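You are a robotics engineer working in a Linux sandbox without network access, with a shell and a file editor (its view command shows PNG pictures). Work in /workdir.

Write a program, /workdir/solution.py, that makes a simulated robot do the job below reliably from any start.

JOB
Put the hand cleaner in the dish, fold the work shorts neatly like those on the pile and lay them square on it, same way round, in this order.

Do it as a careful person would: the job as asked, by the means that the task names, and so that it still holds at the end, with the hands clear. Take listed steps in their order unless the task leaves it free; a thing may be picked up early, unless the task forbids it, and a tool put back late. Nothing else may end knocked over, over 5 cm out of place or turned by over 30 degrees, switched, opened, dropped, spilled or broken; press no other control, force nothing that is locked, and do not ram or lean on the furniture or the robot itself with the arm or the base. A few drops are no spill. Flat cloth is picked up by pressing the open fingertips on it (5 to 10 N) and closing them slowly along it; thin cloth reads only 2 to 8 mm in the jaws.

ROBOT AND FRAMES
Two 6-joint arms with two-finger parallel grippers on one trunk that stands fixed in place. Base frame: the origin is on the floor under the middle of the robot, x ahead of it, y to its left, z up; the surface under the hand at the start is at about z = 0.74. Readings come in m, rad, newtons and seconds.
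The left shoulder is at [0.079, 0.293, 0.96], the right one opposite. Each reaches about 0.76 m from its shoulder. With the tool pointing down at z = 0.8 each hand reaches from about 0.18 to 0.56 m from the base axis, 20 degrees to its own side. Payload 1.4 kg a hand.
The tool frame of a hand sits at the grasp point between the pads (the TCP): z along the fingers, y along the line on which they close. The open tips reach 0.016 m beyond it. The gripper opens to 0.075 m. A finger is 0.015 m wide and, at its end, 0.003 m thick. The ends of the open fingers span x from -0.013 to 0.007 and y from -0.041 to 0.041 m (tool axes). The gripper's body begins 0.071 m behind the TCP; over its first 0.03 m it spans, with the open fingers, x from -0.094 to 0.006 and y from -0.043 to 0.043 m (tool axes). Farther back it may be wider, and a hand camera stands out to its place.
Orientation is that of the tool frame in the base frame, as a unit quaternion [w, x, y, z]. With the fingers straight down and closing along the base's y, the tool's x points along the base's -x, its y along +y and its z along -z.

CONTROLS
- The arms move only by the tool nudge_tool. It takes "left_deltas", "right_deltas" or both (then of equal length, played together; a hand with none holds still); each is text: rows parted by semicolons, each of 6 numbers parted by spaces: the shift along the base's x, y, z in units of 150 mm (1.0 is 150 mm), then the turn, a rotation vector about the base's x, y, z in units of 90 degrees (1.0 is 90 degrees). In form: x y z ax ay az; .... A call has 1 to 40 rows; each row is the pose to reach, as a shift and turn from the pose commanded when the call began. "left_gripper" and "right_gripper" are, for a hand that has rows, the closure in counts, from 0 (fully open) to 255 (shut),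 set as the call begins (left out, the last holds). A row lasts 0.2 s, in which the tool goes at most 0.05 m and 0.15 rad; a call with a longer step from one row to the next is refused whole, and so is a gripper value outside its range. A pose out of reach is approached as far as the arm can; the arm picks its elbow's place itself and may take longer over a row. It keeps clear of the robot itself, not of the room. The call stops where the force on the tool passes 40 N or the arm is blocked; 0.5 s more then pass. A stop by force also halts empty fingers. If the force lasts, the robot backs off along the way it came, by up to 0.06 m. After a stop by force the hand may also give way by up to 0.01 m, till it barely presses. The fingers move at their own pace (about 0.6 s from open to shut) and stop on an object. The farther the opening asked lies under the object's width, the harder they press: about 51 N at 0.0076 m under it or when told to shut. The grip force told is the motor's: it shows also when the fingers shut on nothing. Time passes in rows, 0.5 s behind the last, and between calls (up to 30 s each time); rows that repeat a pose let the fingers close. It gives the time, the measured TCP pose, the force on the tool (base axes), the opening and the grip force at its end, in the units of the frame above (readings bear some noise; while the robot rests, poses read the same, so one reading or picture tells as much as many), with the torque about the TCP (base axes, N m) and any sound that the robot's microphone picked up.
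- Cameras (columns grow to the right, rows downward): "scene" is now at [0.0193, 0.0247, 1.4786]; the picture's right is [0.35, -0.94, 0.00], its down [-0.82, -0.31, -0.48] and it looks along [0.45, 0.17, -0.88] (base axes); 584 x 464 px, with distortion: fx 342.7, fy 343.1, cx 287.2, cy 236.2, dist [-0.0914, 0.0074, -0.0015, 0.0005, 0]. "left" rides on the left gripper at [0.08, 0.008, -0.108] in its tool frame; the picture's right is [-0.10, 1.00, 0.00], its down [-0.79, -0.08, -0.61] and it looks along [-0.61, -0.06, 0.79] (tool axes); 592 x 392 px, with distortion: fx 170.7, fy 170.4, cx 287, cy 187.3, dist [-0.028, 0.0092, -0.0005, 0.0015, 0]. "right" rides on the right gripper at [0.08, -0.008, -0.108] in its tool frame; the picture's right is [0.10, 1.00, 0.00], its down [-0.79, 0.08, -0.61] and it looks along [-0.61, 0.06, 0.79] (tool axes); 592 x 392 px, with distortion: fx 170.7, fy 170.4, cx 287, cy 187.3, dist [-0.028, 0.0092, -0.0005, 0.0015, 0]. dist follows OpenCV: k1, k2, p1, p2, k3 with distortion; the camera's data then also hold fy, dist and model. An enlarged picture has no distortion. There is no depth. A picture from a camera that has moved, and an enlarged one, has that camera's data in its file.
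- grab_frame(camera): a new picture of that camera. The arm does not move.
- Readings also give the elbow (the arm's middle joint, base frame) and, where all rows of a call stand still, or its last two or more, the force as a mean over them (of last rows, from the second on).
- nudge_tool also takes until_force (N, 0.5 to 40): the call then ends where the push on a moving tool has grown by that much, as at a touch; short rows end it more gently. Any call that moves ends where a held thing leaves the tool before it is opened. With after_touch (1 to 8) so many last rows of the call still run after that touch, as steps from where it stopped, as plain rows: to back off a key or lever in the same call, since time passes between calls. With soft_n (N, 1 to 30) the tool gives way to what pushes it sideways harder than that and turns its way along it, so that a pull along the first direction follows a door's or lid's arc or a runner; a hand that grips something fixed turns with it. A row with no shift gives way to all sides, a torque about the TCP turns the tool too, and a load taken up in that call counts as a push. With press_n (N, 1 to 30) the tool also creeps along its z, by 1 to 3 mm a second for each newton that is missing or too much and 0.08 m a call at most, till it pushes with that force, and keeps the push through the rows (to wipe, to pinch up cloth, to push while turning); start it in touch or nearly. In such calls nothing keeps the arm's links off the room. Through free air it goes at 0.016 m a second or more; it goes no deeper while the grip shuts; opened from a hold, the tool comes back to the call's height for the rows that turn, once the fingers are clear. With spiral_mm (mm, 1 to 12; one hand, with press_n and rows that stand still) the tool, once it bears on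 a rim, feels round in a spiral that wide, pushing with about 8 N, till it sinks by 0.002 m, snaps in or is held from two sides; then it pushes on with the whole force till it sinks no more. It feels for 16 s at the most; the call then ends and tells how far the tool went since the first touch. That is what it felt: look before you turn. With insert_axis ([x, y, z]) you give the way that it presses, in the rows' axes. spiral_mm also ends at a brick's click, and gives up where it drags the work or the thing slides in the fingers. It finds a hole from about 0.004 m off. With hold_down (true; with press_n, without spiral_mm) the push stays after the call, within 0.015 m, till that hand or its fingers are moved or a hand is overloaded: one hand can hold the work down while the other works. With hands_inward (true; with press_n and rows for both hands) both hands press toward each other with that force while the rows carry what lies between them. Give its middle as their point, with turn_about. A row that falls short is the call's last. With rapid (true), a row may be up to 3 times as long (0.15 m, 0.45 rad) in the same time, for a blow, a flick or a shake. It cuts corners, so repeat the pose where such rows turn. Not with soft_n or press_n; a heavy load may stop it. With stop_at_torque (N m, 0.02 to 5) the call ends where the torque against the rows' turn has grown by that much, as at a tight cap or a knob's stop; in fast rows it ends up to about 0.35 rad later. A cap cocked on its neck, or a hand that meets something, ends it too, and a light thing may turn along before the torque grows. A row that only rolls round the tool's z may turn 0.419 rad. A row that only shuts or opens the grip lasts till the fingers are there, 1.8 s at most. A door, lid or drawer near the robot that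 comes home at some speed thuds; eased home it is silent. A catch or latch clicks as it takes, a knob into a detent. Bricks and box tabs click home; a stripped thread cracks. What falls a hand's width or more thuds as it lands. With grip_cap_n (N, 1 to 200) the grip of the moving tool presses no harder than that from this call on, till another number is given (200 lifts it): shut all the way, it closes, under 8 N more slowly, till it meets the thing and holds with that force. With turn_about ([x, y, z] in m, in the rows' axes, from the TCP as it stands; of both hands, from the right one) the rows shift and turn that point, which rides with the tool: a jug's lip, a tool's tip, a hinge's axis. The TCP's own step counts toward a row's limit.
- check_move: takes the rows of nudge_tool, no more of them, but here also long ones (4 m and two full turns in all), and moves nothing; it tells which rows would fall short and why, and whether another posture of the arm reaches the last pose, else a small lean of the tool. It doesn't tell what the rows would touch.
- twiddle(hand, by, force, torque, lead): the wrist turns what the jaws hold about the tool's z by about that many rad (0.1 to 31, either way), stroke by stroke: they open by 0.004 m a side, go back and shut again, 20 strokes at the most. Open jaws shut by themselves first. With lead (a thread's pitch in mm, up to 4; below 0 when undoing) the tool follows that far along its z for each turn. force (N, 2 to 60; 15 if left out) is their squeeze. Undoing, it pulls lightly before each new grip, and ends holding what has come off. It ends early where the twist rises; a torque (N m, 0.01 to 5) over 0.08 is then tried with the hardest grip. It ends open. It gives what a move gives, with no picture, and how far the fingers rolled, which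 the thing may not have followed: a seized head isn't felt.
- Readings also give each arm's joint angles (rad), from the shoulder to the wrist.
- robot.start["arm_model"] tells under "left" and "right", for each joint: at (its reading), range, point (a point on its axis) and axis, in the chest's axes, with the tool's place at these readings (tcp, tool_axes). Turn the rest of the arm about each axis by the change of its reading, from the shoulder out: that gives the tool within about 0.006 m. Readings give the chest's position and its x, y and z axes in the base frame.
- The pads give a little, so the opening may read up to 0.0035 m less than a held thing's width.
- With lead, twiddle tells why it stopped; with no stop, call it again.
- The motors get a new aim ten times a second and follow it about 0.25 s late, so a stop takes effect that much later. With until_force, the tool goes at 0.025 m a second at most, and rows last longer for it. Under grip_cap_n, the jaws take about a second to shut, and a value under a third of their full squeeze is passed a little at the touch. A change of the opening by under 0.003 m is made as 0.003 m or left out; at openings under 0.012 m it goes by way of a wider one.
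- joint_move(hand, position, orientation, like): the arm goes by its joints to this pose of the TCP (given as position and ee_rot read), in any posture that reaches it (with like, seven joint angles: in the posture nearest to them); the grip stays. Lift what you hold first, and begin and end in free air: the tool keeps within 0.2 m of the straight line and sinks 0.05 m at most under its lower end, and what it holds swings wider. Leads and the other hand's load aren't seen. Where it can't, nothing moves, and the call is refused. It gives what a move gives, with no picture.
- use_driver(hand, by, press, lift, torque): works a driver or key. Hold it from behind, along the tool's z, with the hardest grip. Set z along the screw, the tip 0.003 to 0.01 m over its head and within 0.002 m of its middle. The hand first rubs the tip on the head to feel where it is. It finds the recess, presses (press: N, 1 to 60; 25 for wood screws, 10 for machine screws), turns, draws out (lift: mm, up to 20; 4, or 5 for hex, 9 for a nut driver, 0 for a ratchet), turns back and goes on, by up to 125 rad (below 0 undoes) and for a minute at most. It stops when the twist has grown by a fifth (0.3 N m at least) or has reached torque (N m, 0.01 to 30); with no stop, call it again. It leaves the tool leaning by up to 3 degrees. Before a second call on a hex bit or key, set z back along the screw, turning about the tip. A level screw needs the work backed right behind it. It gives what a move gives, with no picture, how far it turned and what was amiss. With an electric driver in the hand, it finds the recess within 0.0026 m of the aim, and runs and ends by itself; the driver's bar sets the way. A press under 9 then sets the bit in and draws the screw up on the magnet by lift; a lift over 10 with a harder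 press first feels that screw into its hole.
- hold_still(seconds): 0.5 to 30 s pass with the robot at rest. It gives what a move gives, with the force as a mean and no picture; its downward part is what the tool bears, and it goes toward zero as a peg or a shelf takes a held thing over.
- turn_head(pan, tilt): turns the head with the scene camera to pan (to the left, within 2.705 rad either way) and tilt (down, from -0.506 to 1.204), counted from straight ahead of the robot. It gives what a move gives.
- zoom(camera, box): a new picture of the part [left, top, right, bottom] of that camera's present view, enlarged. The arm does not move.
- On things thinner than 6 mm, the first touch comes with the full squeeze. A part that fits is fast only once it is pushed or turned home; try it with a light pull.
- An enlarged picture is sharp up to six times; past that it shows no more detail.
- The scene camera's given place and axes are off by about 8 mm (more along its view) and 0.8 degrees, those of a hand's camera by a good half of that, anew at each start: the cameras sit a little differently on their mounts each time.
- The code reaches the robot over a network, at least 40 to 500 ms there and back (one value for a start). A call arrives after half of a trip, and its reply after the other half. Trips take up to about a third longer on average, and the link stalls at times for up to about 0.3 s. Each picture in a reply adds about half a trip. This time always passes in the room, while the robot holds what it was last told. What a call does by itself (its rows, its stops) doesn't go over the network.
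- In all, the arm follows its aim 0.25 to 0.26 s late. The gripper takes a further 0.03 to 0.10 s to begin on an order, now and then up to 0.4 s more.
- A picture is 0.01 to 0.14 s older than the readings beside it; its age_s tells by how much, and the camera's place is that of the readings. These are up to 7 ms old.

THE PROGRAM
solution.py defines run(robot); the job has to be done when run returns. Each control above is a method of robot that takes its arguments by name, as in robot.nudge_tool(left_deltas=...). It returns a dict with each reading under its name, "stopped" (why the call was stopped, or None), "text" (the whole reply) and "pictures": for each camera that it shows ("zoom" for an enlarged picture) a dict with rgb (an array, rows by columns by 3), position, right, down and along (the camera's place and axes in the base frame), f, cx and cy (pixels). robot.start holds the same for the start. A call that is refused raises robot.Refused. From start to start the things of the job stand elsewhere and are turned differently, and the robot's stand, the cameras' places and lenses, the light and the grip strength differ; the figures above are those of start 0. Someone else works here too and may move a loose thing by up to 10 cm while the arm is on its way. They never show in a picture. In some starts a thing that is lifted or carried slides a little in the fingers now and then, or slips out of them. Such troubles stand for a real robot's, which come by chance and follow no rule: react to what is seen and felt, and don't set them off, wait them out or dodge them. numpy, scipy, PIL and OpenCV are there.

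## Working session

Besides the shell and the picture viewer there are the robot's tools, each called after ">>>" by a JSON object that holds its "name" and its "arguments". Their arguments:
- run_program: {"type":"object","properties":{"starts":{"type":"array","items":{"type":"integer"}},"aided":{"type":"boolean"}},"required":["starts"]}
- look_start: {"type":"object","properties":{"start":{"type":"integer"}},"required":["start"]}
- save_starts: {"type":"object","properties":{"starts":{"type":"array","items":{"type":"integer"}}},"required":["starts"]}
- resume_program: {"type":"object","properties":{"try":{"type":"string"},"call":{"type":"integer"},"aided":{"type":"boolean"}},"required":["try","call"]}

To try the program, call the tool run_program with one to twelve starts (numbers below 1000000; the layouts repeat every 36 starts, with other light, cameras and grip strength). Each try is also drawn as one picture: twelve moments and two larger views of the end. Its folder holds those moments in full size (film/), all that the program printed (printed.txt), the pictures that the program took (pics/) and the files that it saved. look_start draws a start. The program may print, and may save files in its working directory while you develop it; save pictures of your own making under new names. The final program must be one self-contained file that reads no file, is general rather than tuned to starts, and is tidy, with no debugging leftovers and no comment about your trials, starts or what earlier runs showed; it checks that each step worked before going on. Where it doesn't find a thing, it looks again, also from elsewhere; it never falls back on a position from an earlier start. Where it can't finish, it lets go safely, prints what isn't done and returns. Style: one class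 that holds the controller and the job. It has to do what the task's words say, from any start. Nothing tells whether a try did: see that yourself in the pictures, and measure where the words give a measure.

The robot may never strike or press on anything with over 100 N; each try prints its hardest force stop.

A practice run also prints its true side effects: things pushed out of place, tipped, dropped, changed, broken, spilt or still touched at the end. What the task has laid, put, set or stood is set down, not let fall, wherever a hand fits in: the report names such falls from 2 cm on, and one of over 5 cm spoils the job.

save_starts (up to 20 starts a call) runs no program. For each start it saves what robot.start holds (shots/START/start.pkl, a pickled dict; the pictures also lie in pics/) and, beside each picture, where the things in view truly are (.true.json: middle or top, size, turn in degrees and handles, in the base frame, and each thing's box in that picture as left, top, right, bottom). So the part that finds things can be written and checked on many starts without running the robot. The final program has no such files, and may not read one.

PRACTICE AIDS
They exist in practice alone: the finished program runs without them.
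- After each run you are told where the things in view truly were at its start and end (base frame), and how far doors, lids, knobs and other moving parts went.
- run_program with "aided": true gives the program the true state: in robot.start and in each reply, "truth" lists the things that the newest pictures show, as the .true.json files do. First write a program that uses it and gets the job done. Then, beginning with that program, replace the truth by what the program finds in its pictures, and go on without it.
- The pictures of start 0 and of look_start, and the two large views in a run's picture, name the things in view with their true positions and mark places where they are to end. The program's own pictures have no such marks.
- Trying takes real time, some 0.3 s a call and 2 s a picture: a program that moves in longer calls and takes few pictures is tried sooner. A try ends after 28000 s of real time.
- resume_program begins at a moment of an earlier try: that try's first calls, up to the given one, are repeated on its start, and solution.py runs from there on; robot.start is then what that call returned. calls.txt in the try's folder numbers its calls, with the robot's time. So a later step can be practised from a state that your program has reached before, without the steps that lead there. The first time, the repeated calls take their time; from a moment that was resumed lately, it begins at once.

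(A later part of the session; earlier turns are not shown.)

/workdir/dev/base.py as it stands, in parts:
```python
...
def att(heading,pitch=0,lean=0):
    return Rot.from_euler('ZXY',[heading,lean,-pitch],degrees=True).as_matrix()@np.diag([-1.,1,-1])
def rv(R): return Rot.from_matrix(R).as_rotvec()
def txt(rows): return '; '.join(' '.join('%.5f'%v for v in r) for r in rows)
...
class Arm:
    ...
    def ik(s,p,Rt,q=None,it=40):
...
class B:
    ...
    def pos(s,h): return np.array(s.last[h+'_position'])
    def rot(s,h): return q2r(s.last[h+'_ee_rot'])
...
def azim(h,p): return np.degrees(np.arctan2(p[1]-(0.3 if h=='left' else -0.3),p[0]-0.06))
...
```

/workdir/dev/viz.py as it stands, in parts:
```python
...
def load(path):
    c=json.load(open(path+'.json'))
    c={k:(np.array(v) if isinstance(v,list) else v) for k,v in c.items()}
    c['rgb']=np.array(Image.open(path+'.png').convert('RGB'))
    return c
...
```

View /workdir/pics/a.png

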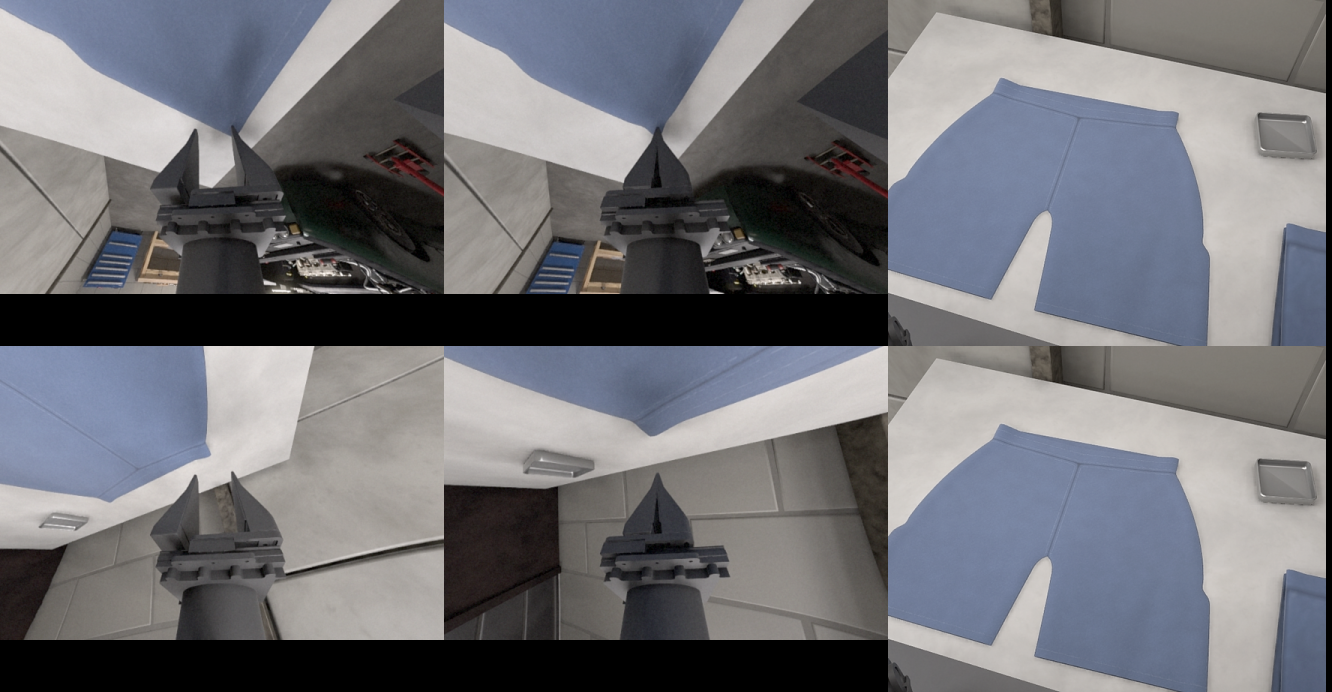

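```bash
cd /workdir && ls && cat dev/base.py && cat dev/viz.py && cat dev/s.py
```

```text
dev
pics
runs
shots
solution.py
start0
import numpy as np, cv2, time, pickle
from scipy.spatial.transform import Rotation as Rot
H=('left','right'); UP=np.array([0,0,1.])
def rod(a,t):
    K=np.array([[0,-a[2],a[1]],[a[2],0,-a[0]],[-a[1],a[0],0]]); return np.eye(3)+np.sin(t)*K+(1-np.cos(t))*K@K
def q2r(q): return Rot.from_quat([q[1],q[2],q[3],q[0]]).as_matrix()
def att(heading,pitch=0,lean=0):
    return Rot.from_euler('ZXY',[heading,lean,-pitch],degrees=True).as_matrix()@np.diag([-1.,1,-1])
def rv(R): return Rot.from_matrix(R).as_rotvec()
def txt(rows): return '; '.join(' '.join('%.5f'%v for v in r) for r in rows)
def proj(c,P):
    d=np.asarray(P,float)-c['position']
    z=np.maximum(d@c['along'],1e-3); x=np.clip(d@c['right']/z,-2.2,2.2); y=np.clip(d@c['down']/z,-2.2,2.2)
    if 'dist' in c:
        k1,k2,p1,p2,k3=c['dist']; r2=x*x+y*y; g=1+k1*r2+k2*r2**2+k3*r2**3
        x,y=x*g+2*p1*x*y+p2*(r2+2*x*x), y*g+p1*(r2+2*y*y)+2*p2*x*y
    return np.stack([c['f']*x+c['cx'], c.get('fy',c['f'])*y+c['cy']],-1)
def blue_at(c,P):
    uv=proj(c,P).astype(np.float32)
    im=cv2.remap(c['rgb'].astype(np.float32),uv[...,0],uv[...,1],cv2.INTER_LINEAR)
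    return (im[...,2]-im[...,0])/(im[...,2]+im[...,0]+20)
J=[0,1,3,4,5,6]
class Arm:
    def __init__(s,h,S):
        m=S['arm_model'][h]; c=np.array(S['chest position'])
        s.at=np.array(m['at'])[J]; s.rng=np.array(m['range'])[J]; s.pt=np.array(m['point'])[J]+c
        s.ax=np.array(m['axis'])[J]; s.ax/=np.linalg.norm(s.ax,axis=1)[:,None]
        s.tcp=np.array(m['tcp'])+c; s.R=Rot.from_matrix(np.array(m['tool_axes']).T).as_matrix()
    def fk(s,q):
        R=np.eye(3); t=np.zeros(3); P=[];A=[]
        for i in range(6):
            P.append(R@s.pt[i]+t); A.append(R@s.ax[i])
            Ri=rod(s.ax[i],q[i]-s.at[i]); t=t+R@(s.pt[i]-Ri@s.pt[i]); R=R@Ri
        return R@s.tcp+t,R@s.R,np.array(P),np.array(A)
    def ik(s,p,Rt,q=None,it=40):
        q=s.at.copy() if q is None else q.copy()
        lo=s.rng[:,0]+0.04; hi=s.rng[:,1]-0.04; hi[2]=2.85
        for k in range(it):
            x,R,P,A=s.fk(q)
            E=Rt@R.T; w=0.5*np.array([E[2,1]-E[1,2],E[0,2]-E[2,0],E[1,0]-E[0,1]]); sn=np.linalg.norm(w); ang=np.arctan2(sn,(np.trace(E)-1)/2)
            e=np.r_[p-x,0.2*w*ang/max(sn,1e-9)]
            if np.linalg.norm(e)<3e-4: break
            Jm=np.r_[np.cross(A,x-P).T,0.2*A.T]
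            dq=np.linalg.solve(Jm.T@Jm+1e-4*np.eye(6),Jm.T@e)
            dq*=min(1,0.4/np.abs(dq).max())
            q=np.clip(q+dq,lo,hi)
        return q,np.linalg.norm(e)
STD=('time_s','left_','right_','chest','head pan','left joints','right joints','hardest press','stops so far')
class B:
    def __init__(s, robot):
        s.r=robot; s.last=robot.start
        S=robot.start if 'arm_model' in robot.start else pickle.load(open('/workdir/shots/0/start.pkl','rb'))
        s.arm={h:Arm(h,S) for h in H}
    def pos(s,h): return np.array(s.last[h+'_position'])
    def rot(s,h): return q2r(s.last[h+'_ee_rot'])
    def tip(s,h): return s.pos(h)+0.016*s.rot(h)[:,2]
    def ok(s,h,p,R): return s.arm[h].ik(np.array(p)-0.016*R[:,2],R)[1]<1e-3
    def fit(s,h,p,heading,pitch=0,lean=0,top=75):
        for d in range(0,100,3):
            for t in (pitch+d,pitch-d):
                if abs(t)<=top and s.ok(h,p,att(heading,t,lean)): return (np.array(p,float),att(heading,t,lean))
        print('   UNREACHABLE',h,np.round(p,3),heading); return (np.array(p,float),att(heading,pitch,lean))
    def call(s,**a):
        s.last=s.r.nudge_tool(**a)
        for l in s.last['text'].split('\n'):
            if not l.startswith(STD): print('   !',l[:200])
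        return s.last
    def go(s, speed=0.04, grip=None, hold=0, rspeed=0.12, **kw):
        tg={h:kw.pop(h) for h in H if h in kw}
        tg={h:(v if isinstance(v,list) else [v]) for h,v in tg.items()}
        K=len(next(iter(tg.values())))
        W={h:[(s.tip(h),s.rot(h))]+[(np.array(p,float),R if R is not None else s.rot(h)) for p,R in tg[h]] for h in tg}
        rows={h:[] for h in tg}
        for k in range(K):
            n=1
            for h in tg:
                (p0,R0),(p,R)=W[h][k],W[h][k+1]
                n=max(n,int(np.ceil(np.linalg.norm(p-p0)/speed)),int(np.ceil(np.linalg.norm(rv(R@R0.T))/rspeed)))
            for h in tg:
                (p0,R0),(p,R)=W[h][k],W[h][k+1]
                w=rv(R@R0.T)
                for t in np.arange(1,n+1)/n:
                    Rt=Rot.from_rotvec(w*t).as_matrix()@R0
                    rows[h].append((p0+(p-p0)*t-0.016*Rt[:,2],Rt))
        for h in tg: rows[h]+=[rows[h][-1]]*hold
        N=len(rows[next(iter(tg))]); ref={h:(s.pos(h),s.rot(h)) for h in tg}
        for i in range(0,N,40):
            args={}
            for h in tg:
                p0,R0=ref[h]
                args[h+'_deltas']=txt([np.r_[(p-p0)/0.15,rv(R@R0.T)/(np.pi/2)] for p,R in rows[h][i:i+40]])
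                ref[h]=rows[h][min(i+40,N)-1]
                if grip is not None: args[h+'_gripper']=int(255*(1-grip/0.075))
            if s.call(**args,**kw)['stopped']: break
        return s.last
    def still(s,hands,n=2,grip=None,**kw):
        args={}
        for h in hands:
            args[h+'_deltas']=txt([np.zeros(6)]*n)
            if grip is not None: args[h+'_gripper']=int(255*(1-grip/0.075))
        return s.call(**args,**kw)
    def show(s,tag='',hands=H):
        L=s.last
        print('%-7s t%.0f '%(tag,L['time_s'])+' | '.join('%s %s z%s F%s op%.1f g%.0f'%(h[0],(s.tip(h)*1000).round().astype(int),s.rot(h)[:,2].round(2),np.round(L[h+'_ft_force']).astype(int),L[h+'_opening']*1000,L[h+'_grip_force']) for h in hands))
    def snap(s,cam='scene',say=False):
        r=s.r.grab_frame(camera=cam)
        for t in r.get('truth',[]):
            if 'own_corners' in t:
                s.cloth=t
                if say: print('   cloth',(np.array(t['own_corners']+[t['neck']])*1000).astype(int).tolist(),t['top_z'],t['lies_open'])
        return r['pictures'][cam]
    def frame(s):
        c=np.array(s.cloth['own_corners'])[:,:2]; h=(c[0]+c[1])/2; w=(c[2]+c[3])/2
        e=(w-h)/np.linalg.norm(w-h); n=np.array([-e[1],e[0]])
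        return (lambda u,v,z=0.743: np.r_[h+u*e+v*n,z]), np.degrees(np.arctan2(e[1],e[0]))
    def hover(s,opening=0.075,**tg):
        s.go(grip=opening,**{h:[(p+0.06*UP,R),(p+0.02*UP,R)] for h,(p,R) in tg.items()})
        s.go(**{h:(p+0.015*UP,R) for h,(p,R) in tg.items()})
    def press(s,press=7,**tg):
        s.go(speed=0.008,**{h:(p-0.0012*press*UP,R) for h,(p,R) in tg.items()})
        s.still(list(tg),4,press_n=press,insert_axis=[0,0,-1]); s.show('press',list(tg))
    def shut(s,hands,press=7,cap=60):
        s.still(hands,4,grip=0,press_n=press,insert_axis=[0,0,-1]); s.show('shut',hands)
    def unload(s,hands,dz=0.04):
        s.go(speed=0.02,**{h:(s.tip(h)+dz*UP,None) for h in hands})
    def pinch(s,opening=0.075,press=7,cap=60,**tg):
        s.hover(opening,**tg); s.press(press,**tg); s.shut(list(tg),press,cap)
    def park(s,hands=H):
        tg={}
        for h in hands:
            k=1 if h=='left' else -1; t=s.tip(h)
            tg[h]=[(np.r_[0.06+(t[0]-0.06)*0.9 if t[0]>0.35 else t[0],t[1],max(t[2],0.86)],None),([0.36,0.34*k,1.0],att(8*k,25)),([0.40,0.36*k,1.2],att(10*k,70))]
        s.go(speed=0.047,rspeed=0.145,**tg)
def unit(a): return np.array([np.cos(np.radians(a)),np.sin(np.radians(a)),0])
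def edge_off(b,h,out,z=0.743,back=(0.0,)):
    c=b.snap(h); v=np.arange(-0.018,0.09,0.001); t=b.tip(h)*[1,1,0]+z*UP; x=b.rot(h)[:,0]*[1,1,0]; x/=np.linalg.norm(x)
    bl=blue_at(c,np.array([[t+d*x+s*out for s in v] for d in back]))
    return t,np.median([v[np.nonzero(r>0.08)[0].max()] for r in bl])

def key(robot,starts):
    for i in starts:
        if pickle.load(open('/workdir/shots/%d/start.pkl'%i,'rb'))['left_position']==robot.start['left_position']: return starts.index(i)
def EDGE(u): return np.interp(u,[0,0.17,0.2,0.3,0.4,0.45,0.49],[0.317,0.303,0.287,0.272,0.228,0.198,0.197])

def azim(h,p): return np.degrees(np.arctan2(p[1]-(0.3 if h=='left' else -0.3),p[0]-0.06))
def zoom(b,box=(170,110,420,310)): b.r.zoom(camera='scene',box=list(box))
def aside(b): b.go(speed=0.047,rspeed=0.145,left=[(b.tip('left')+0.06*UP-0.04*b.rot('left')[:,2],None),([0.3,0.3,0.98],att(20,15)),([0.3,0.5,1.1],att(35,40))]); b.snap(say=True); zoom(b)
import numpy as np, cv2, json
from PIL import Image
def load(path):
    c=json.load(open(path+'.json'))
    c={k:(np.array(v) if isinstance(v,list) else v) for k,v in c.items()}
    c['rgb']=np.array(Image.open(path+'.png').convert('RGB'))
    return c
def proj(c,P):
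    d=np.asarray(P,float)-c['position']
    z=d@c['along']; x=d@c['right']/z; y=d@c['down']/z
    if 'dist' in c:
        k1,k2,p1,p2,k3=c['dist']; r2=x*x+y*y; g=1+k1*r2+k2*r2**2+k3*r2**3
        x,y=x*g+2*p1*x*y+p2*(r2+2*x*x), y*g+p1*(r2+2*y*y)+2*p2*x*y
    return np.stack([c['f']*x+c['cx'], c.get('fy',c['f'])*y+c['cy']],-1)
def ray(c,uv):
    uv=np.asarray(uv,float).reshape(-1,1,2)
    K=np.array([[c['f'],0,c['cx']],[0,c.get('fy',c['f']),c['cy']],[0,0,1]])
    n=cv2.undistortPoints(uv,K,np.array(c.get('dist',np.zeros(5)),float)).reshape(-1,2)
    return n[:,:1]*c['right']+n[:,1:]*c['down']+c['along']
def back(c,uv,z):
    r=ray(c,uv); return c['position']+r*((z-c['position'][2])/r[:,2:])
def top(c,z=0.744,x=(0.1,1.0),y=(-0.65,0.8),res=0.00125,grid=True,gamma=0.7):
    X,Y=np.meshgrid(np.arange(x[1],x[0],-res),np.arange(y[1],y[0],-res),indexing='ij')
    uv=proj(c,np.stack([X,Y,np.full_like(X,z)],-1)).astype(np.float32)
    im=cv2.remap(c['rgb'],uv[...,0],uv[...,1],cv2.INTER_LINEAR)
    im=(255*(im/255.)**gamma).astype(np.uint8)
    if grid:
        for gx in np.arange(np.ceil(x[0]*10),x[1]*10)/10:
            r=int(round((x[1]-gx)/res)); im[min(r,len(im)-1),::4]=(255,0,0); cv2.putText(im,'%.1f'%gx,(2,r-2),0,0.4,(255,255,0))
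        for gy in np.arange(np.ceil(y[0]*10),y[1]*10)/10:
            r=int(round((y[1]-gy)/res)); im[::4,min(r,im.shape[1]-1)]=(255,0,0); cv2.putText(im,'%.1f'%gy,(r+2,12),0,0.4,(255,255,0))
    return im
def sheet(paths,out,cols=3,scale=1.0,gamma=0.7):
    ims=[(255*(np.array(Image.open(p).convert('RGB'))/255.)**gamma).astype(np.uint8) if isinstance(p,str) else p for p in paths]
    ims=[cv2.resize(i,None,fx=scale,fy=scale,interpolation=cv2.INTER_AREA) for i in ims]
    h=max(i.shape[0] for i in ims); w=max(i.shape[1] for i in ims)
    W=np.zeros((h*((len(ims)+cols-1)//cols),w*cols,3),np.uint8)
    for j,i in enumerate(ims):
        W[h*(j//cols):h*(j//cols)+i.shape[0],w*(j%cols):w*(j%cols)+i.shape[1]]=i
    Image.fromarray(W).save(out)
import sys,glob; sys.path.insert(0,'/workdir/dev')
from viz import *
d=sorted(glob.glob('/workdir/runs/%s*'%sys.argv[1]))[-1]
ps=[p for p in sorted(glob.glob(d+'/pics/*.png')) if '/000_' not in p]
sel=sys.argv[2] if len(sys.argv)>2 else ':'
ps=eval('ps[%s]'%sel) if ':' in sel else [ps[int(i)] for i in sel.split(',')]
print([p.split('/')[-1] for p in ps])
sheet(ps,'/workdir/pics/%s.png'%(sys.argv[5] if len(sys.argv)>5 else 'a'),int(sys.argv[3]) if len(sys.argv)>3 else 3,float(sys.argv[4]) if len(sys.argv)>4 else 0.7)
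```

View /workdir/start0/pics/000_scene.png

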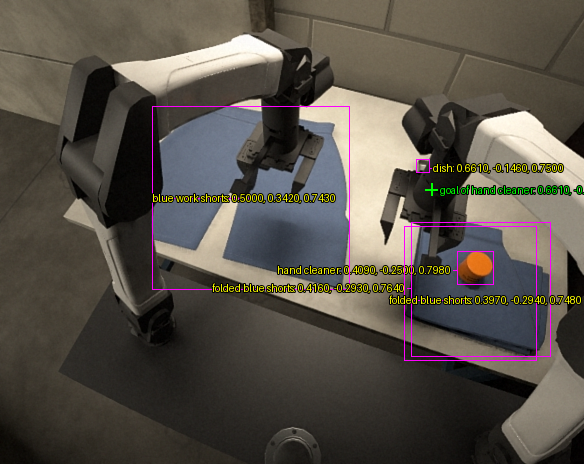

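```bash
cd /workdir && diff <(cat dev/base.py) solution.py | head -80; ls runs; ls runs/009_start2/pics; cat shots/2/pics/000_scene.true.json | head -c 3000
```

```text
147a148,174
> def run(robot):
>     b=B(robot)
>     b.cloth=[t for t in robot.start['truth'] if 'neck' in t][0]
>     P,a=b.frame(); e,n=unit(a),unit(a+90)
>     u,w=0.03,0.295
>     L=(P(u,w),att(a+118))
>     b.go(grip=0.04,speed=0.047,rspeed=0.145,left=[(L[0]+0.1*UP+[0.03,0,0],L[1])],right=[([0.36,-0.34,1.0],att(-8,25))])
>     b.go(left=(L[0]+0.012*UP,L[1])); b.snap('left')
>     b.press(9,left=L); b.shut(['left'],9); b.unload(['left']); b.snap('left')
>     path=[]
>     for th,pit in zip(np.radians([35,60,90,120,145,165]),[0,0,0,5,10,15]):
>         p=P(u+0.02*np.sin(th),w*np.cos(th),0.748+0.16*np.sin(th))
>         path.append(b.fit('left',p,min(a+118-63*th/np.pi,azim('left',p)+105),pit))
>     path.append((P(u,-w,0.76),path[-1][1]))
>     b.go(speed=0.03,left=path); b.show('laid',['left'])
>     b.still(['left'],2,grip=0.03)
>     aside(b)
>     c=np.array(b.cloth['own_corners']); neck=np.array(b.cloth['neck']); k=c[3]
>     d1=(neck-k)*[1,1,0]; d1/=np.linalg.norm(d1); d2=(c[0]-k)*[1,1,0]; d2/=np.linalg.norm(d2)
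>     p=k+0.02*d1+0.03*d2; p[2]=0.744
>     L=(p,att(-40))
>     b.hover(0.04,left=L); b.snap('left'); b.press(9,left=L); b.shut(['left'],9); b.unload(['left']); b.snap('left')
>     q=c[2]-0.03*e+0.02*n
>     path=[b.fit('left',p+(q-p)*(1-np.cos(th))/2+0.1*np.sin(th)*UP+0.012*UP,-40+20*th/np.pi,40*th/np.pi) for th in np.radians([45,70,95,120,145,170])]
>     b.go(speed=0.025,left=path); b.show('laid',['left']); b.snap('left')
>     b.still(['left'],2,grip=0.03)
>     aside(b)
002_start1
004_start0
005_start0
006_start0
006_start2
006_start7
007_start7
008_start2
009_start2
010_start2
011_start2
011_start3
011_start6
011_start8
012_start2
000_left.json
000_left.png
000_right.json
000_right.png
000_scene.json
000_scene.png
003_scene.json
003_scene.png
006_left.json
006_left.png
011_left.json
011_left.png
013_scene.json
013_scene.png
015_scene.json
015_scene.png
017_left.json
017_left.png
019_left.json
019_left.png
023_scene.json
023_scene.png
024_zoom.json
024_zoom.png
{"time_s": 0.0, "things": [{"name": "hand cleaner", "centre": [0.371, -0.301, 0.798], "size": [0.055, 0.055, 0.052], "yaw": -89.0, "tilt": 0, "foot_top_z": [0.772, 0.824], "box": [430, 276, 459, 298]}, {"name": "dish", "top": [0.72, -0.162, 0.744], "size": [0.098, 0.088], "yaw": -78.0}, {"name": "blue work shorts", "centre": [0.468, 0.24, 0.743], "corners": [[0.247, -0.089, 0.746], [0.72, 0.054, 0.747], [0.699, 0.447, 0.751], [0.214, 0.544, 0.746]], "top_z": 0.758, "own_corners": [[0.214, 0.544, 0.746], [0.247, -0.089, 0.746], [0.72, 0.054, 0.747], [0.699, 0.447, 0.751]], "lies_open": 1.0, "neck": [0.71, 0.252, 0.742], "box": [170, 163, 357, 315]}, {"name": "folded blue shorts", "centre": [0.376, -0.344, 0.764], "size": [0.317, 0.278, 0.016], "yaw": -88.0, "tilt": 0, "foot_top_z": [0.756, 0.772], "box": [395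, 240, 506, 358]}, {"name": "folded blue shorts", "centre": [0.356, -0.347, 0.748], "size": [0.317, 0.278, 0.016], "yaw": -90.0, "tilt": 0, "foot_top_z": [0.737, 0.758], "box": [388, 266, 497, 362]}]}
```

```bash
cd /workdir && python dev/s.py 009_start2 : 3 0.8; ls runs/009_start2
```

```text
['003_scene.png', '006_left.png', '011_left.png', '013_scene.png', '015_scene.png', '017_left.png', '019_left.png', '023_scene.png', '024_zoom.png']
calls.txt
film
film.png
pics
printed.txt
solution.py
```

View /workdir/pics/a.png

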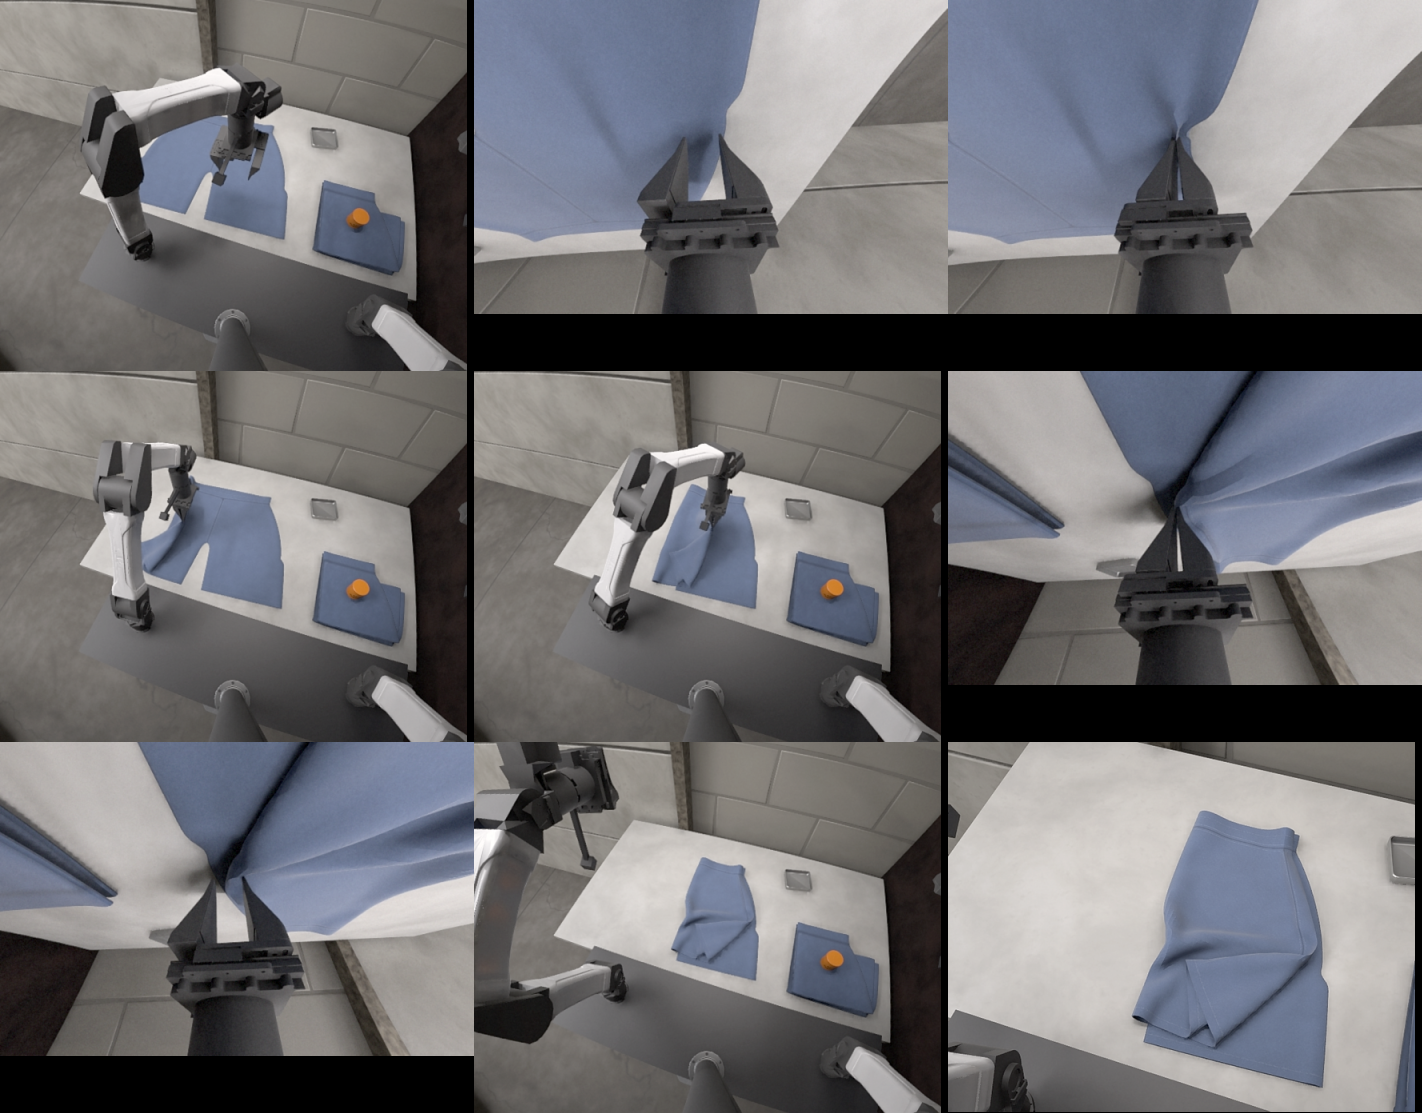

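```bash
cd /workdir && cat > dev/k2.py <<'E'
import sys,json,pickle; sys.path.insert(0,'dev')
from base import *
S=pickle.load(open('shots/0/start.pkl','rb'))
arm={h:Arm(h,S) for h in H}
print(arm['right'].rng, arm['right'].pt, arm['right'].tcp)
def ok(h,p,R): return arm[h].ik(np.array(p)-0.016*R[:,2],R)[1]<1e-3
for i in range(36):
    T=json.load(open('shots/%d/pics/000_scene.true.json'%i))['things']
    c=[t for t in T if 'neck' in t][0]; pl=[t for t in T if t['name'].startswith('folded')]; pl=max(pl,key=lambda t:t['centre'][2])
    C=np.array(c['own_corners'])[:,:2]; h=(C[0]+C[1])/2; w=(C[2]+C[3])/2; e=(w-h)/np.linalg.norm(w-h); n=np.array([-e[1],e[0]])
    P=lambda u,v: np.r_[h+u*e+v*n,0.745]
    a=np.radians(pl['yaw']+90); E=np.array([np.cos(a),np.sin(a)]); N=np.array([-E[1],E[0]]); o=np.array(pl['centre'][:2])-0.139*E+0.158*N
    Q=lambda u,v: np.r_[o+u*E+v*N,0.78]
    pr,pl_,qr,ql=P(0.21,-0.26),P(0.21,-0.035),Q(0.03,-0.26),Q(0.03,-0.035)
    f=lambda h,p: '(%.2f %.2f az%4.0f r%.2f)'%(p[0],p[1],azim(h,p),np.hypot(p[0]-0.06,p[1]-(0.3 if h=='left' else -0.3)))
    print(i,'a%.0f'%np.degrees(np.arctan2(e[1],e[0])),'R',f('right',pr),f('right',qr),'L',f('left',pl_),f('left',ql),'pile a%.0f'%np.degrees(a))
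E
python dev/k2.py; cat runs/009_start2/calls.txt | cut -c1-150; cat runs/009_start2/printed.txt | tail -8
```

```text
[[-2.58309  3.01942]
 [-1.53589  2.05949]
 [ 0.03491  3.05433]
 [-1.53589  1.53589]
 [ 0.03491  3.10669]
 [-2.05949  2.05949]] [[ 0.0599 -0.2999  0.9191]
 [ 0.0761 -0.2881  0.96  ]
 [ 0.1645 -0.2237  1.2003]
 [ 0.3683 -0.0753  1.1931]
 [ 0.4005 -0.0519  1.1192]
 [ 0.3688 -0.0752  1.0838]] [ 0.3256 -0.0756  0.9525]
0 a4 R (0.49 0.08 az  41 r0.57) (0.31 -0.40 az -22 r0.27) L (0.48 0.30 az   1 r0.42) (0.30 -0.18 az -63 r0.53) pile a4
1 a3 R (0.45 0.03 az  40 r0.51) (0.25 -0.39 az -25 r0.21) L (0.44 0.25 az  -7 r0.38) (0.25 -0.16 az -67 r0.50) pile a0
2 a3 R (0.45 -0.02 az  35 r0.48) (0.27 -0.45 az -35 r0.26) L (0.44 0.20 az -14 r0.39) (0.26 -0.22 az -69 r0.56) pile a2
3 a3 R (0.45 -0.02 az  35 r0.48) (0.27 -0.38 az -21 r0.23) L (0.44 0.20 az -14 r0.39) (0.26 -0.16 az -67 r0.50) pile a4
4 a3 R (0.50 0.09 az  42 r0.59) (0.32 -0.36 az -12 r0.27) L (0.49 0.32 az   2 r0.43) (0.32 -0.13 az -59 r0.50) pile a1
5 a8 R (0.47 -0.01 az  35 r0.50) (0.20 -0.42 az -40 r0.19) L (0.44 0.21 az -13 r0.39) (0.20 -0.19 az -74 r0.51) pile a1
6 a3 R (0.45 -0.02 az  35 r0.48) (0.25 -0.42 az -32 r0.23) L (0.44 0.20 az -14 r0.39) (0.25 -0.20 az -69 r0.53) pile a0
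7 a3 R (0.40 -0.07 az  34 r0.41) (0.21 -0.44 az -43 r0.20) L (0.39 0.15 az -24 r0.36) (0.22 -0.21 az -73 r0.54) pile a-3
8 a3 R (0.45 -0.02 az  35 r0.48) (0.27 -0.39 az -23 r0.23) L (0.44 0.20 az -14 r0.39) (0.26 -0.16 az -66 r0.50) pile a1
9 a3 R (0.45 0.03 az  40 r0.51) (0.26 -0.37 az -19 r0.22) L (0.44 0.25 az  -7 r0.38) (0.28 -0.15 az -64 r0.50) pile a-3
10 a4 R (0.51 0.08 az  40 r0.58) (0.32 -0.37 az -15 r0.26) L (0.49 0.30 az   0 r0.43) (0.31 -0.14 az -60 r0.51) pile a1
11 a3 R (0.50 -0.02 az  32 r0.52) (0.32 -0.38 az -16 r0.28) L (0.49 0.20 az -13 r0.44) (0.32 -0.15 az -60 r0.52) pile a2
12 a3 R (0.48 0.08 az  42 r0.56) (0.28 -0.36 az -16 r0.23) L (0.47 0.30 az   0 r0.41) (0.27 -0.14 az -65 r0.49) pile a3
13 a5 R (0.42 0.08 az  46 r0.53) (0.21 -0.38 az -28 r0.17) L (0.40 0.31 az   1 r0.34) (0.22 -0.16 az -71 r0.48) pile a-1
14 a3 R (0.45 -0.02 az  35 r0.48) (0.27 -0.38 az -22 r0.22) L (0.44 0.20 az -14 r0.39) (0.25 -0.16 az -67 r0.50) pile a4
15 a3 R (0.40 -0.07 az  34 r0.41) (0.21 -0.48 az -50 r0.24) L (0.39 0.15 az -24 r0.36) (0.22 -0.26 az -74 r0.58) pile a-1
16 a3 R (0.50 0.03 az  37 r0.55) (0.31 -0.38 az -19 r0.26) L (0.49 0.25 az  -6 r0.43) (0.30 -0.16 az -63 r0.52) pile a3
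17 a3 R (0.45 -0.12 az  24 r0.43) (0.27 -0.50 az -44 r0.29) L (0.44 0.10 az -27 r0.43) (0.27 -0.28 az -70 r0.61) pile a0
18 a3 R (0.45 -0.02 az  35 r0.48) (0.27 -0.38 az -21 r0.22) L (0.44 0.20 az -14 r0.39) (0.27 -0.16 az -65 r0.50) pile a-1
19 a3 R (0.45 -0.02 az  35 r0.48) (0.28 -0.38 az -20 r0.23) L (0.44 0.20 az -14 r0.39) (0.27 -0.16 az -66 r0.50) pile a3
20 a3 R (0.40 -0.02 az  39 r0.44) (0.21 -0.43 az -43 r0.20) L (0.39 0.20 az -16 r0.35) (0.20 -0.21 az -75 r0.53) pile a2
21 a3 R (0.40 -0.07 az  34 r0.41) (0.21 -0.43 az -41 r0.20) L (0.39 0.15 az -24 r0.36) (0.20 -0.21 az -74 r0.53) pile a3
22 a4 R (0.42 0.03 az  42 r0.49) (0.21 -0.41 az -36 r0.19) L (0.41 0.26 az  -7 r0.35) (0.22 -0.18 az -72 r0.51) pile a-2
23 a3 R (0.45 -0.07 az  30 r0.45) (0.27 -0.47 az -39 r0.27) L (0.44 0.15 az -21 r0.41) (0.26 -0.24 az -70 r0.58) pile a2
24 a3 R (0.50 -0.02 az  32 r0.52) (0.33 -0.39 az -20 r0.28) L (0.49 0.20 az -13 r0.44) (0.31 -0.17 az -62 r0.53) pile a3
25 a3 R (0.50 -0.07 az  27 r0.50) (0.31 -0.44 az -28 r0.29) L (0.49 0.15 az -19 r0.46) (0.30 -0.21 az -65 r0.56) pile a4
26 a3 R (0.45 -0.07 az  30 r0.45) (0.26 -0.43 az -32 r0.24) L (0.44 0.15 az -21 r0.41) (0.27 -0.20 az -67 r0.54) pile a-1
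27 a3 R (0.45 -0.02 az  35 r0.48) (0.27 -0.39 az -24 r0.23) L (0.44 0.20 az -14 r0.39) (0.27 -0.17 az -66 r0.51) pile a1
28 a3 R (0.45 -0.12 az  24 r0.43) (0.26 -0.50 az -44 r0.28) L (0.44 0.10 az -27 r0.43) (0.26 -0.27 az -71 r0.61) pile a1
29 a3 R (0.40 -0.07 az  34 r0.41) (0.22 -0.46 az -45 r0.23) L (0.39 0.15 az -24 r0.36) (0.20 -0.24 az -75 r0.55) pile a6
30 a3 R (0.40 -0.02 az  39 r0.44) (0.23 -0.38 az -26 r0.19) L (0.39 0.20 az -16 r0.35) (0.22 -0.16 az -71 r0.48) pile a3
31 a5 R (0.42 0.08 az  47 r0.52) (0.21 -0.37 az -26 r0.17) L (0.40 0.31 az   1 r0.34) (0.23 -0.15 az -70 r0.48) pile a-4
32 a3 R (0.40 0.03 az  44 r0.47) (0.20 -0.38 az -29 r0.16) L (0.39 0.25 az  -8 r0.34) (0.20 -0.15 az -73 r0.48) pile a1
33 a4 R (0.45 0.03 az  40 r0.51) (0.26 -0.40 az -27 r0.23) L (0.43 0.26 az  -6 r0.38) (0.26 -0.18 az -67 r0.52) pile a1
34 a9 R (0.46 0.05 az  41 r0.53) (0.21 -0.39 az -31 r0.18) L (0.42 0.27 az  -5 r0.36) (0.21 -0.17 az -72 r0.49) pile a0
35 a3 R (0.50 -0.02 az  32 r0.52) (0.32 -0.41 az -23 r0.28) L (0.49 0.20 az -13 r0.44) (0.33 -0.18 az -61 r0.55) pile a-2
1 1.1 s turn_head
2 4.1 s nudge_tool
3 4.2 s grab_frame
4 7.2 s nudge_tool
5 7.9 s nudge_tool
6 8.0 s grab_frame
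7 9.0 s nudge_tool
8 10.5 s nudge_tool
9 12.1 s nudge_tool
10 12.2 s grab_frame
11 15.0 s nudge_tool
12 15.0 s grab_frame
13 17.8 s nudge_tool
14 17.9 s grab_frame
15 20.5 s nudge_tool
16 20.6 s grab_frame
17 22.3 s nudge_tool
18 22.4 s grab_frame
19 23.6 s nudge_tool
20 27.6 s nudge_tool
21 27.6 s grab_frame
22 27.7 s zoom
   cloth [[214, 544, 746], [247, -89, 746], [720, 54, 747], [699, 447, 751], [710, 252, 742]] 0.758 1.0
edge [0.43289866 0.49196397 0.743     ] 0.02500000000000004
press   t10 l [432 491 743] z[-0.  0. -1.] F[-4 -2  8] op36.1 g0
shut    t12 l [432 489 742] z[ 0.   -0.01 -1.  ] F[-2 -2  9] op2.0 g60
   cloth [[336, 505, 742], [250, -79, 744], [714, 65, 746], [686, 427, 793], [707, 263, 742]] 0.83 0.86
   cloth [[354, 275, 758], [250, -80, 744], [714, 65, 746], [695, 187, 773], [707, 263, 742]] 0.864 0.64
laid    t20 l [455  -6 765] z[ 0.24  0.04 -0.97] F[-8  8  0] op2.0 g60
   cloth [[383, 182, 759], [248, -81, 742], [716, 65, 745], [696, 91, 780], [705, 261, 745]] 0.788 0.53
```

```bash
cd /workdir && cat dev/base.py > solution.py && cat >> solution.py <<'E'
def rows(b,h,poses):
    p0,R0=b.pos(h),b.rot(h)
    return txt([np.r_[(np.array(p)-0.016*R[:,2]-p0)/0.15,rv(R@R0.T)/(np.pi/2)] for p,R in poses])
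def run(robot):
    b=B(robot)
    def chk(tag,**tg):
        r=robot.check_move(**{h+'_deltas':rows(b,h,v) for h,v in tg.items()})
        print(tag,'->',r['text'].replace('\n',' / ')[:420]); return r
    r=chk('t',right=[([0.35,-0.38,0.9],att(-80))]); print(r.keys())
    for hd,sg in ((-90,-1),(75,1)):
      for y in (-0.38,-0.48):
        for ln in (0,20):
            R=att(hd if hd<0 or y>-0.4 else 65,0,sg*ln)
            chk('R hd%d y%.2f ln%d'%(hd,y,ln),right=[([0.36,-0.3,0.92],att(hd/2)),([0.34,y,0.85],R)]+[([x,y,0.78],R) for x in np.arange(0.30,0.155,-0.01)])
    for y,pt in ((-0.15,10),(-0.26,28)):
        for ln in (0,20):
            R=att(-90,pt,-ln)
            Rr=att(-90,0,-25)
            chk('L y%.2f ln%d'%(y,ln),right=[([0.36,-0.35,0.92],att(-45))]+[([0.36,-0.48,0.9],Rr)]*16,left=[([0.36,0.1,0.92],att(-45)),([0.30,y+0.05,0.85],R)]+[([x,y,0.78],R) for x in np.arange(0.30,0.155,-0.01)])
E
```

```text
(no output)
```

>>> {"name": "run_program", "arguments": {"starts": [2], "aided": true}}

```text
start 2: the program ran to its end; ended at 1 s after 13 calls; force stops 0; side effects: none; picture: runs/013_start2/film.png
truly, at the start (base frame, m): hand cleaner middle [0.371, -0.301, 0.798], turned -89.0 degrees; dish top [0.72, -0.162, 0.744], turned -78.0 degrees; blue work shorts middle [0.468, 0.24, 0.743], its own corners (two of the hem, then the upper outer ends) [[0.214, 0.544, 0.746], [0.247, -0.089, 0.746], [0.72, 0.054, 0.747], [0.699, 0.447, 0.751]], the middle of its top edge [0.71, 0.252, 0.742], 100% lying open; folded blue shorts middle [0.376, -0.344, 0.764], turned -88.0 degrees; folded blue shorts middle [0.356, -0.347, 0.748], turned -90.0 degrees
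truly, at the end (base frame, m): hand cleaner middle [0.371, -0.301, 0.798], turned -89.0 degrees; dish top [0.72, -0.162, 0.744], turned -78.0 degrees; blue work shorts middle [0.468, 0.24, 0.743], its own corners (two of the hem, then the upper outer ends) [[0.214, 0.544, 0.746], [0.247, -0.089, 0.746], [0.72, 0.054, 0.747], [0.699, 0.447, 0.751]], the middle of its top edge [0.71, 0.252, 0.742], 100% lying open; folded blue shorts middle [0.376, -0.344, 0.764], turned -88.0 degrees; folded blue shorts middle [0.356, -0.347, 0.748], turned -90.0 degrees
t's body; short by 0.006 m and 0.0 rad; no clear posture reaches the last pose from here)
R hd75 y-0.38 ln20 -> right hand would fall short: row 14, 15, 16, 17 (row 14: the arm would meet the robot's body; short by 0.013 m and 0.0 rad; no clear posture reaches the last pose from here)
R hd75 y-0.48 ln0 -> right hand would fall short: row 13, 14, 15, 16, 17 (row 13: the arm would meet the robot's body; short by 0.011 m and 0.0 rad; no clear posture reaches the last pose from here)
R hd75 y-0.48 ln20 -> right hand would fall short: row 16, 17 (row 16: the arm would meet the robot's body; short by 0.009 m and 0.0 rad; no clear posture reaches the last pose from here; it does with the tool turned by [0.227, 0.471, 0.0] rad about the base axes)
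L y-0.15 ln0 -> left hand would fall short: row 11, 12, 13, 14, 15, 16, 17 (row 11: the arm would meet the robot's body; short by 0.007 m and 0.0 rad; no clear posture reaches the last pose from here) / right hand would fall short: row 2, 3, 4, 5, 6, 7, 8, 9, 10, 11, 12, 13, 14, 15, 16, 17 (row 2: joint 4 at its end (1 is at the shoulder); short by 0.029 m and 0.209 rad; no clear posture reaches the last pose from here; it does with
L y-0.15 ln20 -> left hand would fall short: row 3, 4, 5, 6, 14, 15, 16, 17 (row 3: joint 4 at its end (1 is at the shoulder); short by 0.086 m and 0.0 rad; no clear posture reaches the last pose from here) / right hand would fall short: row 2, 3, 4, 5, 6, 7, 8, 9, 10, 11, 12, 13, 14, 15, 16, 17 (row 2: joint 4 at its end (1 is at the shoulder); short by 0.029 m and 0.209 rad; no clear posture reaches the last pose from here; it does
L y-0.26 ln0 -> left hand would fall short: row 3, 11, 12, 13, 14, 15, 16, 17 (row 3: the arm is stretched; short by 0.003 m and 0.0 rad; no clear posture reaches the last pose from here) / right hand would fall short: row 2, 3, 4, 5, 6, 7, 8, 9, 10, 11, 12, 13, 14, 15, 16, 17 (row 2: joint 4 at its end (1 is at the shoulder); short by 0.029 m and 0.192 rad; no clear posture reaches the last pose from here; it does with the tool tur
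L y-0.26 ln20 -> left hand would fall short: row 2, 3, 4, 5, 6, 7, 8, 9, 10, 13, 14, 15, 16, 17 (row 2: the arm can't take that pose from this posture; short by 0.028 m and 0.087 rad; no clear posture reaches the last pose from here) / right hand would fall short: row 2, 3, 4, 5, 6, 7, 8, 9, 10, 11, 12, 13, 14, 15, 16, 17 (row 2: joint 4 at its end (1 is at the shoulder); short by 0.029 m and 0.192 rad; no clear posture reaches the l
```

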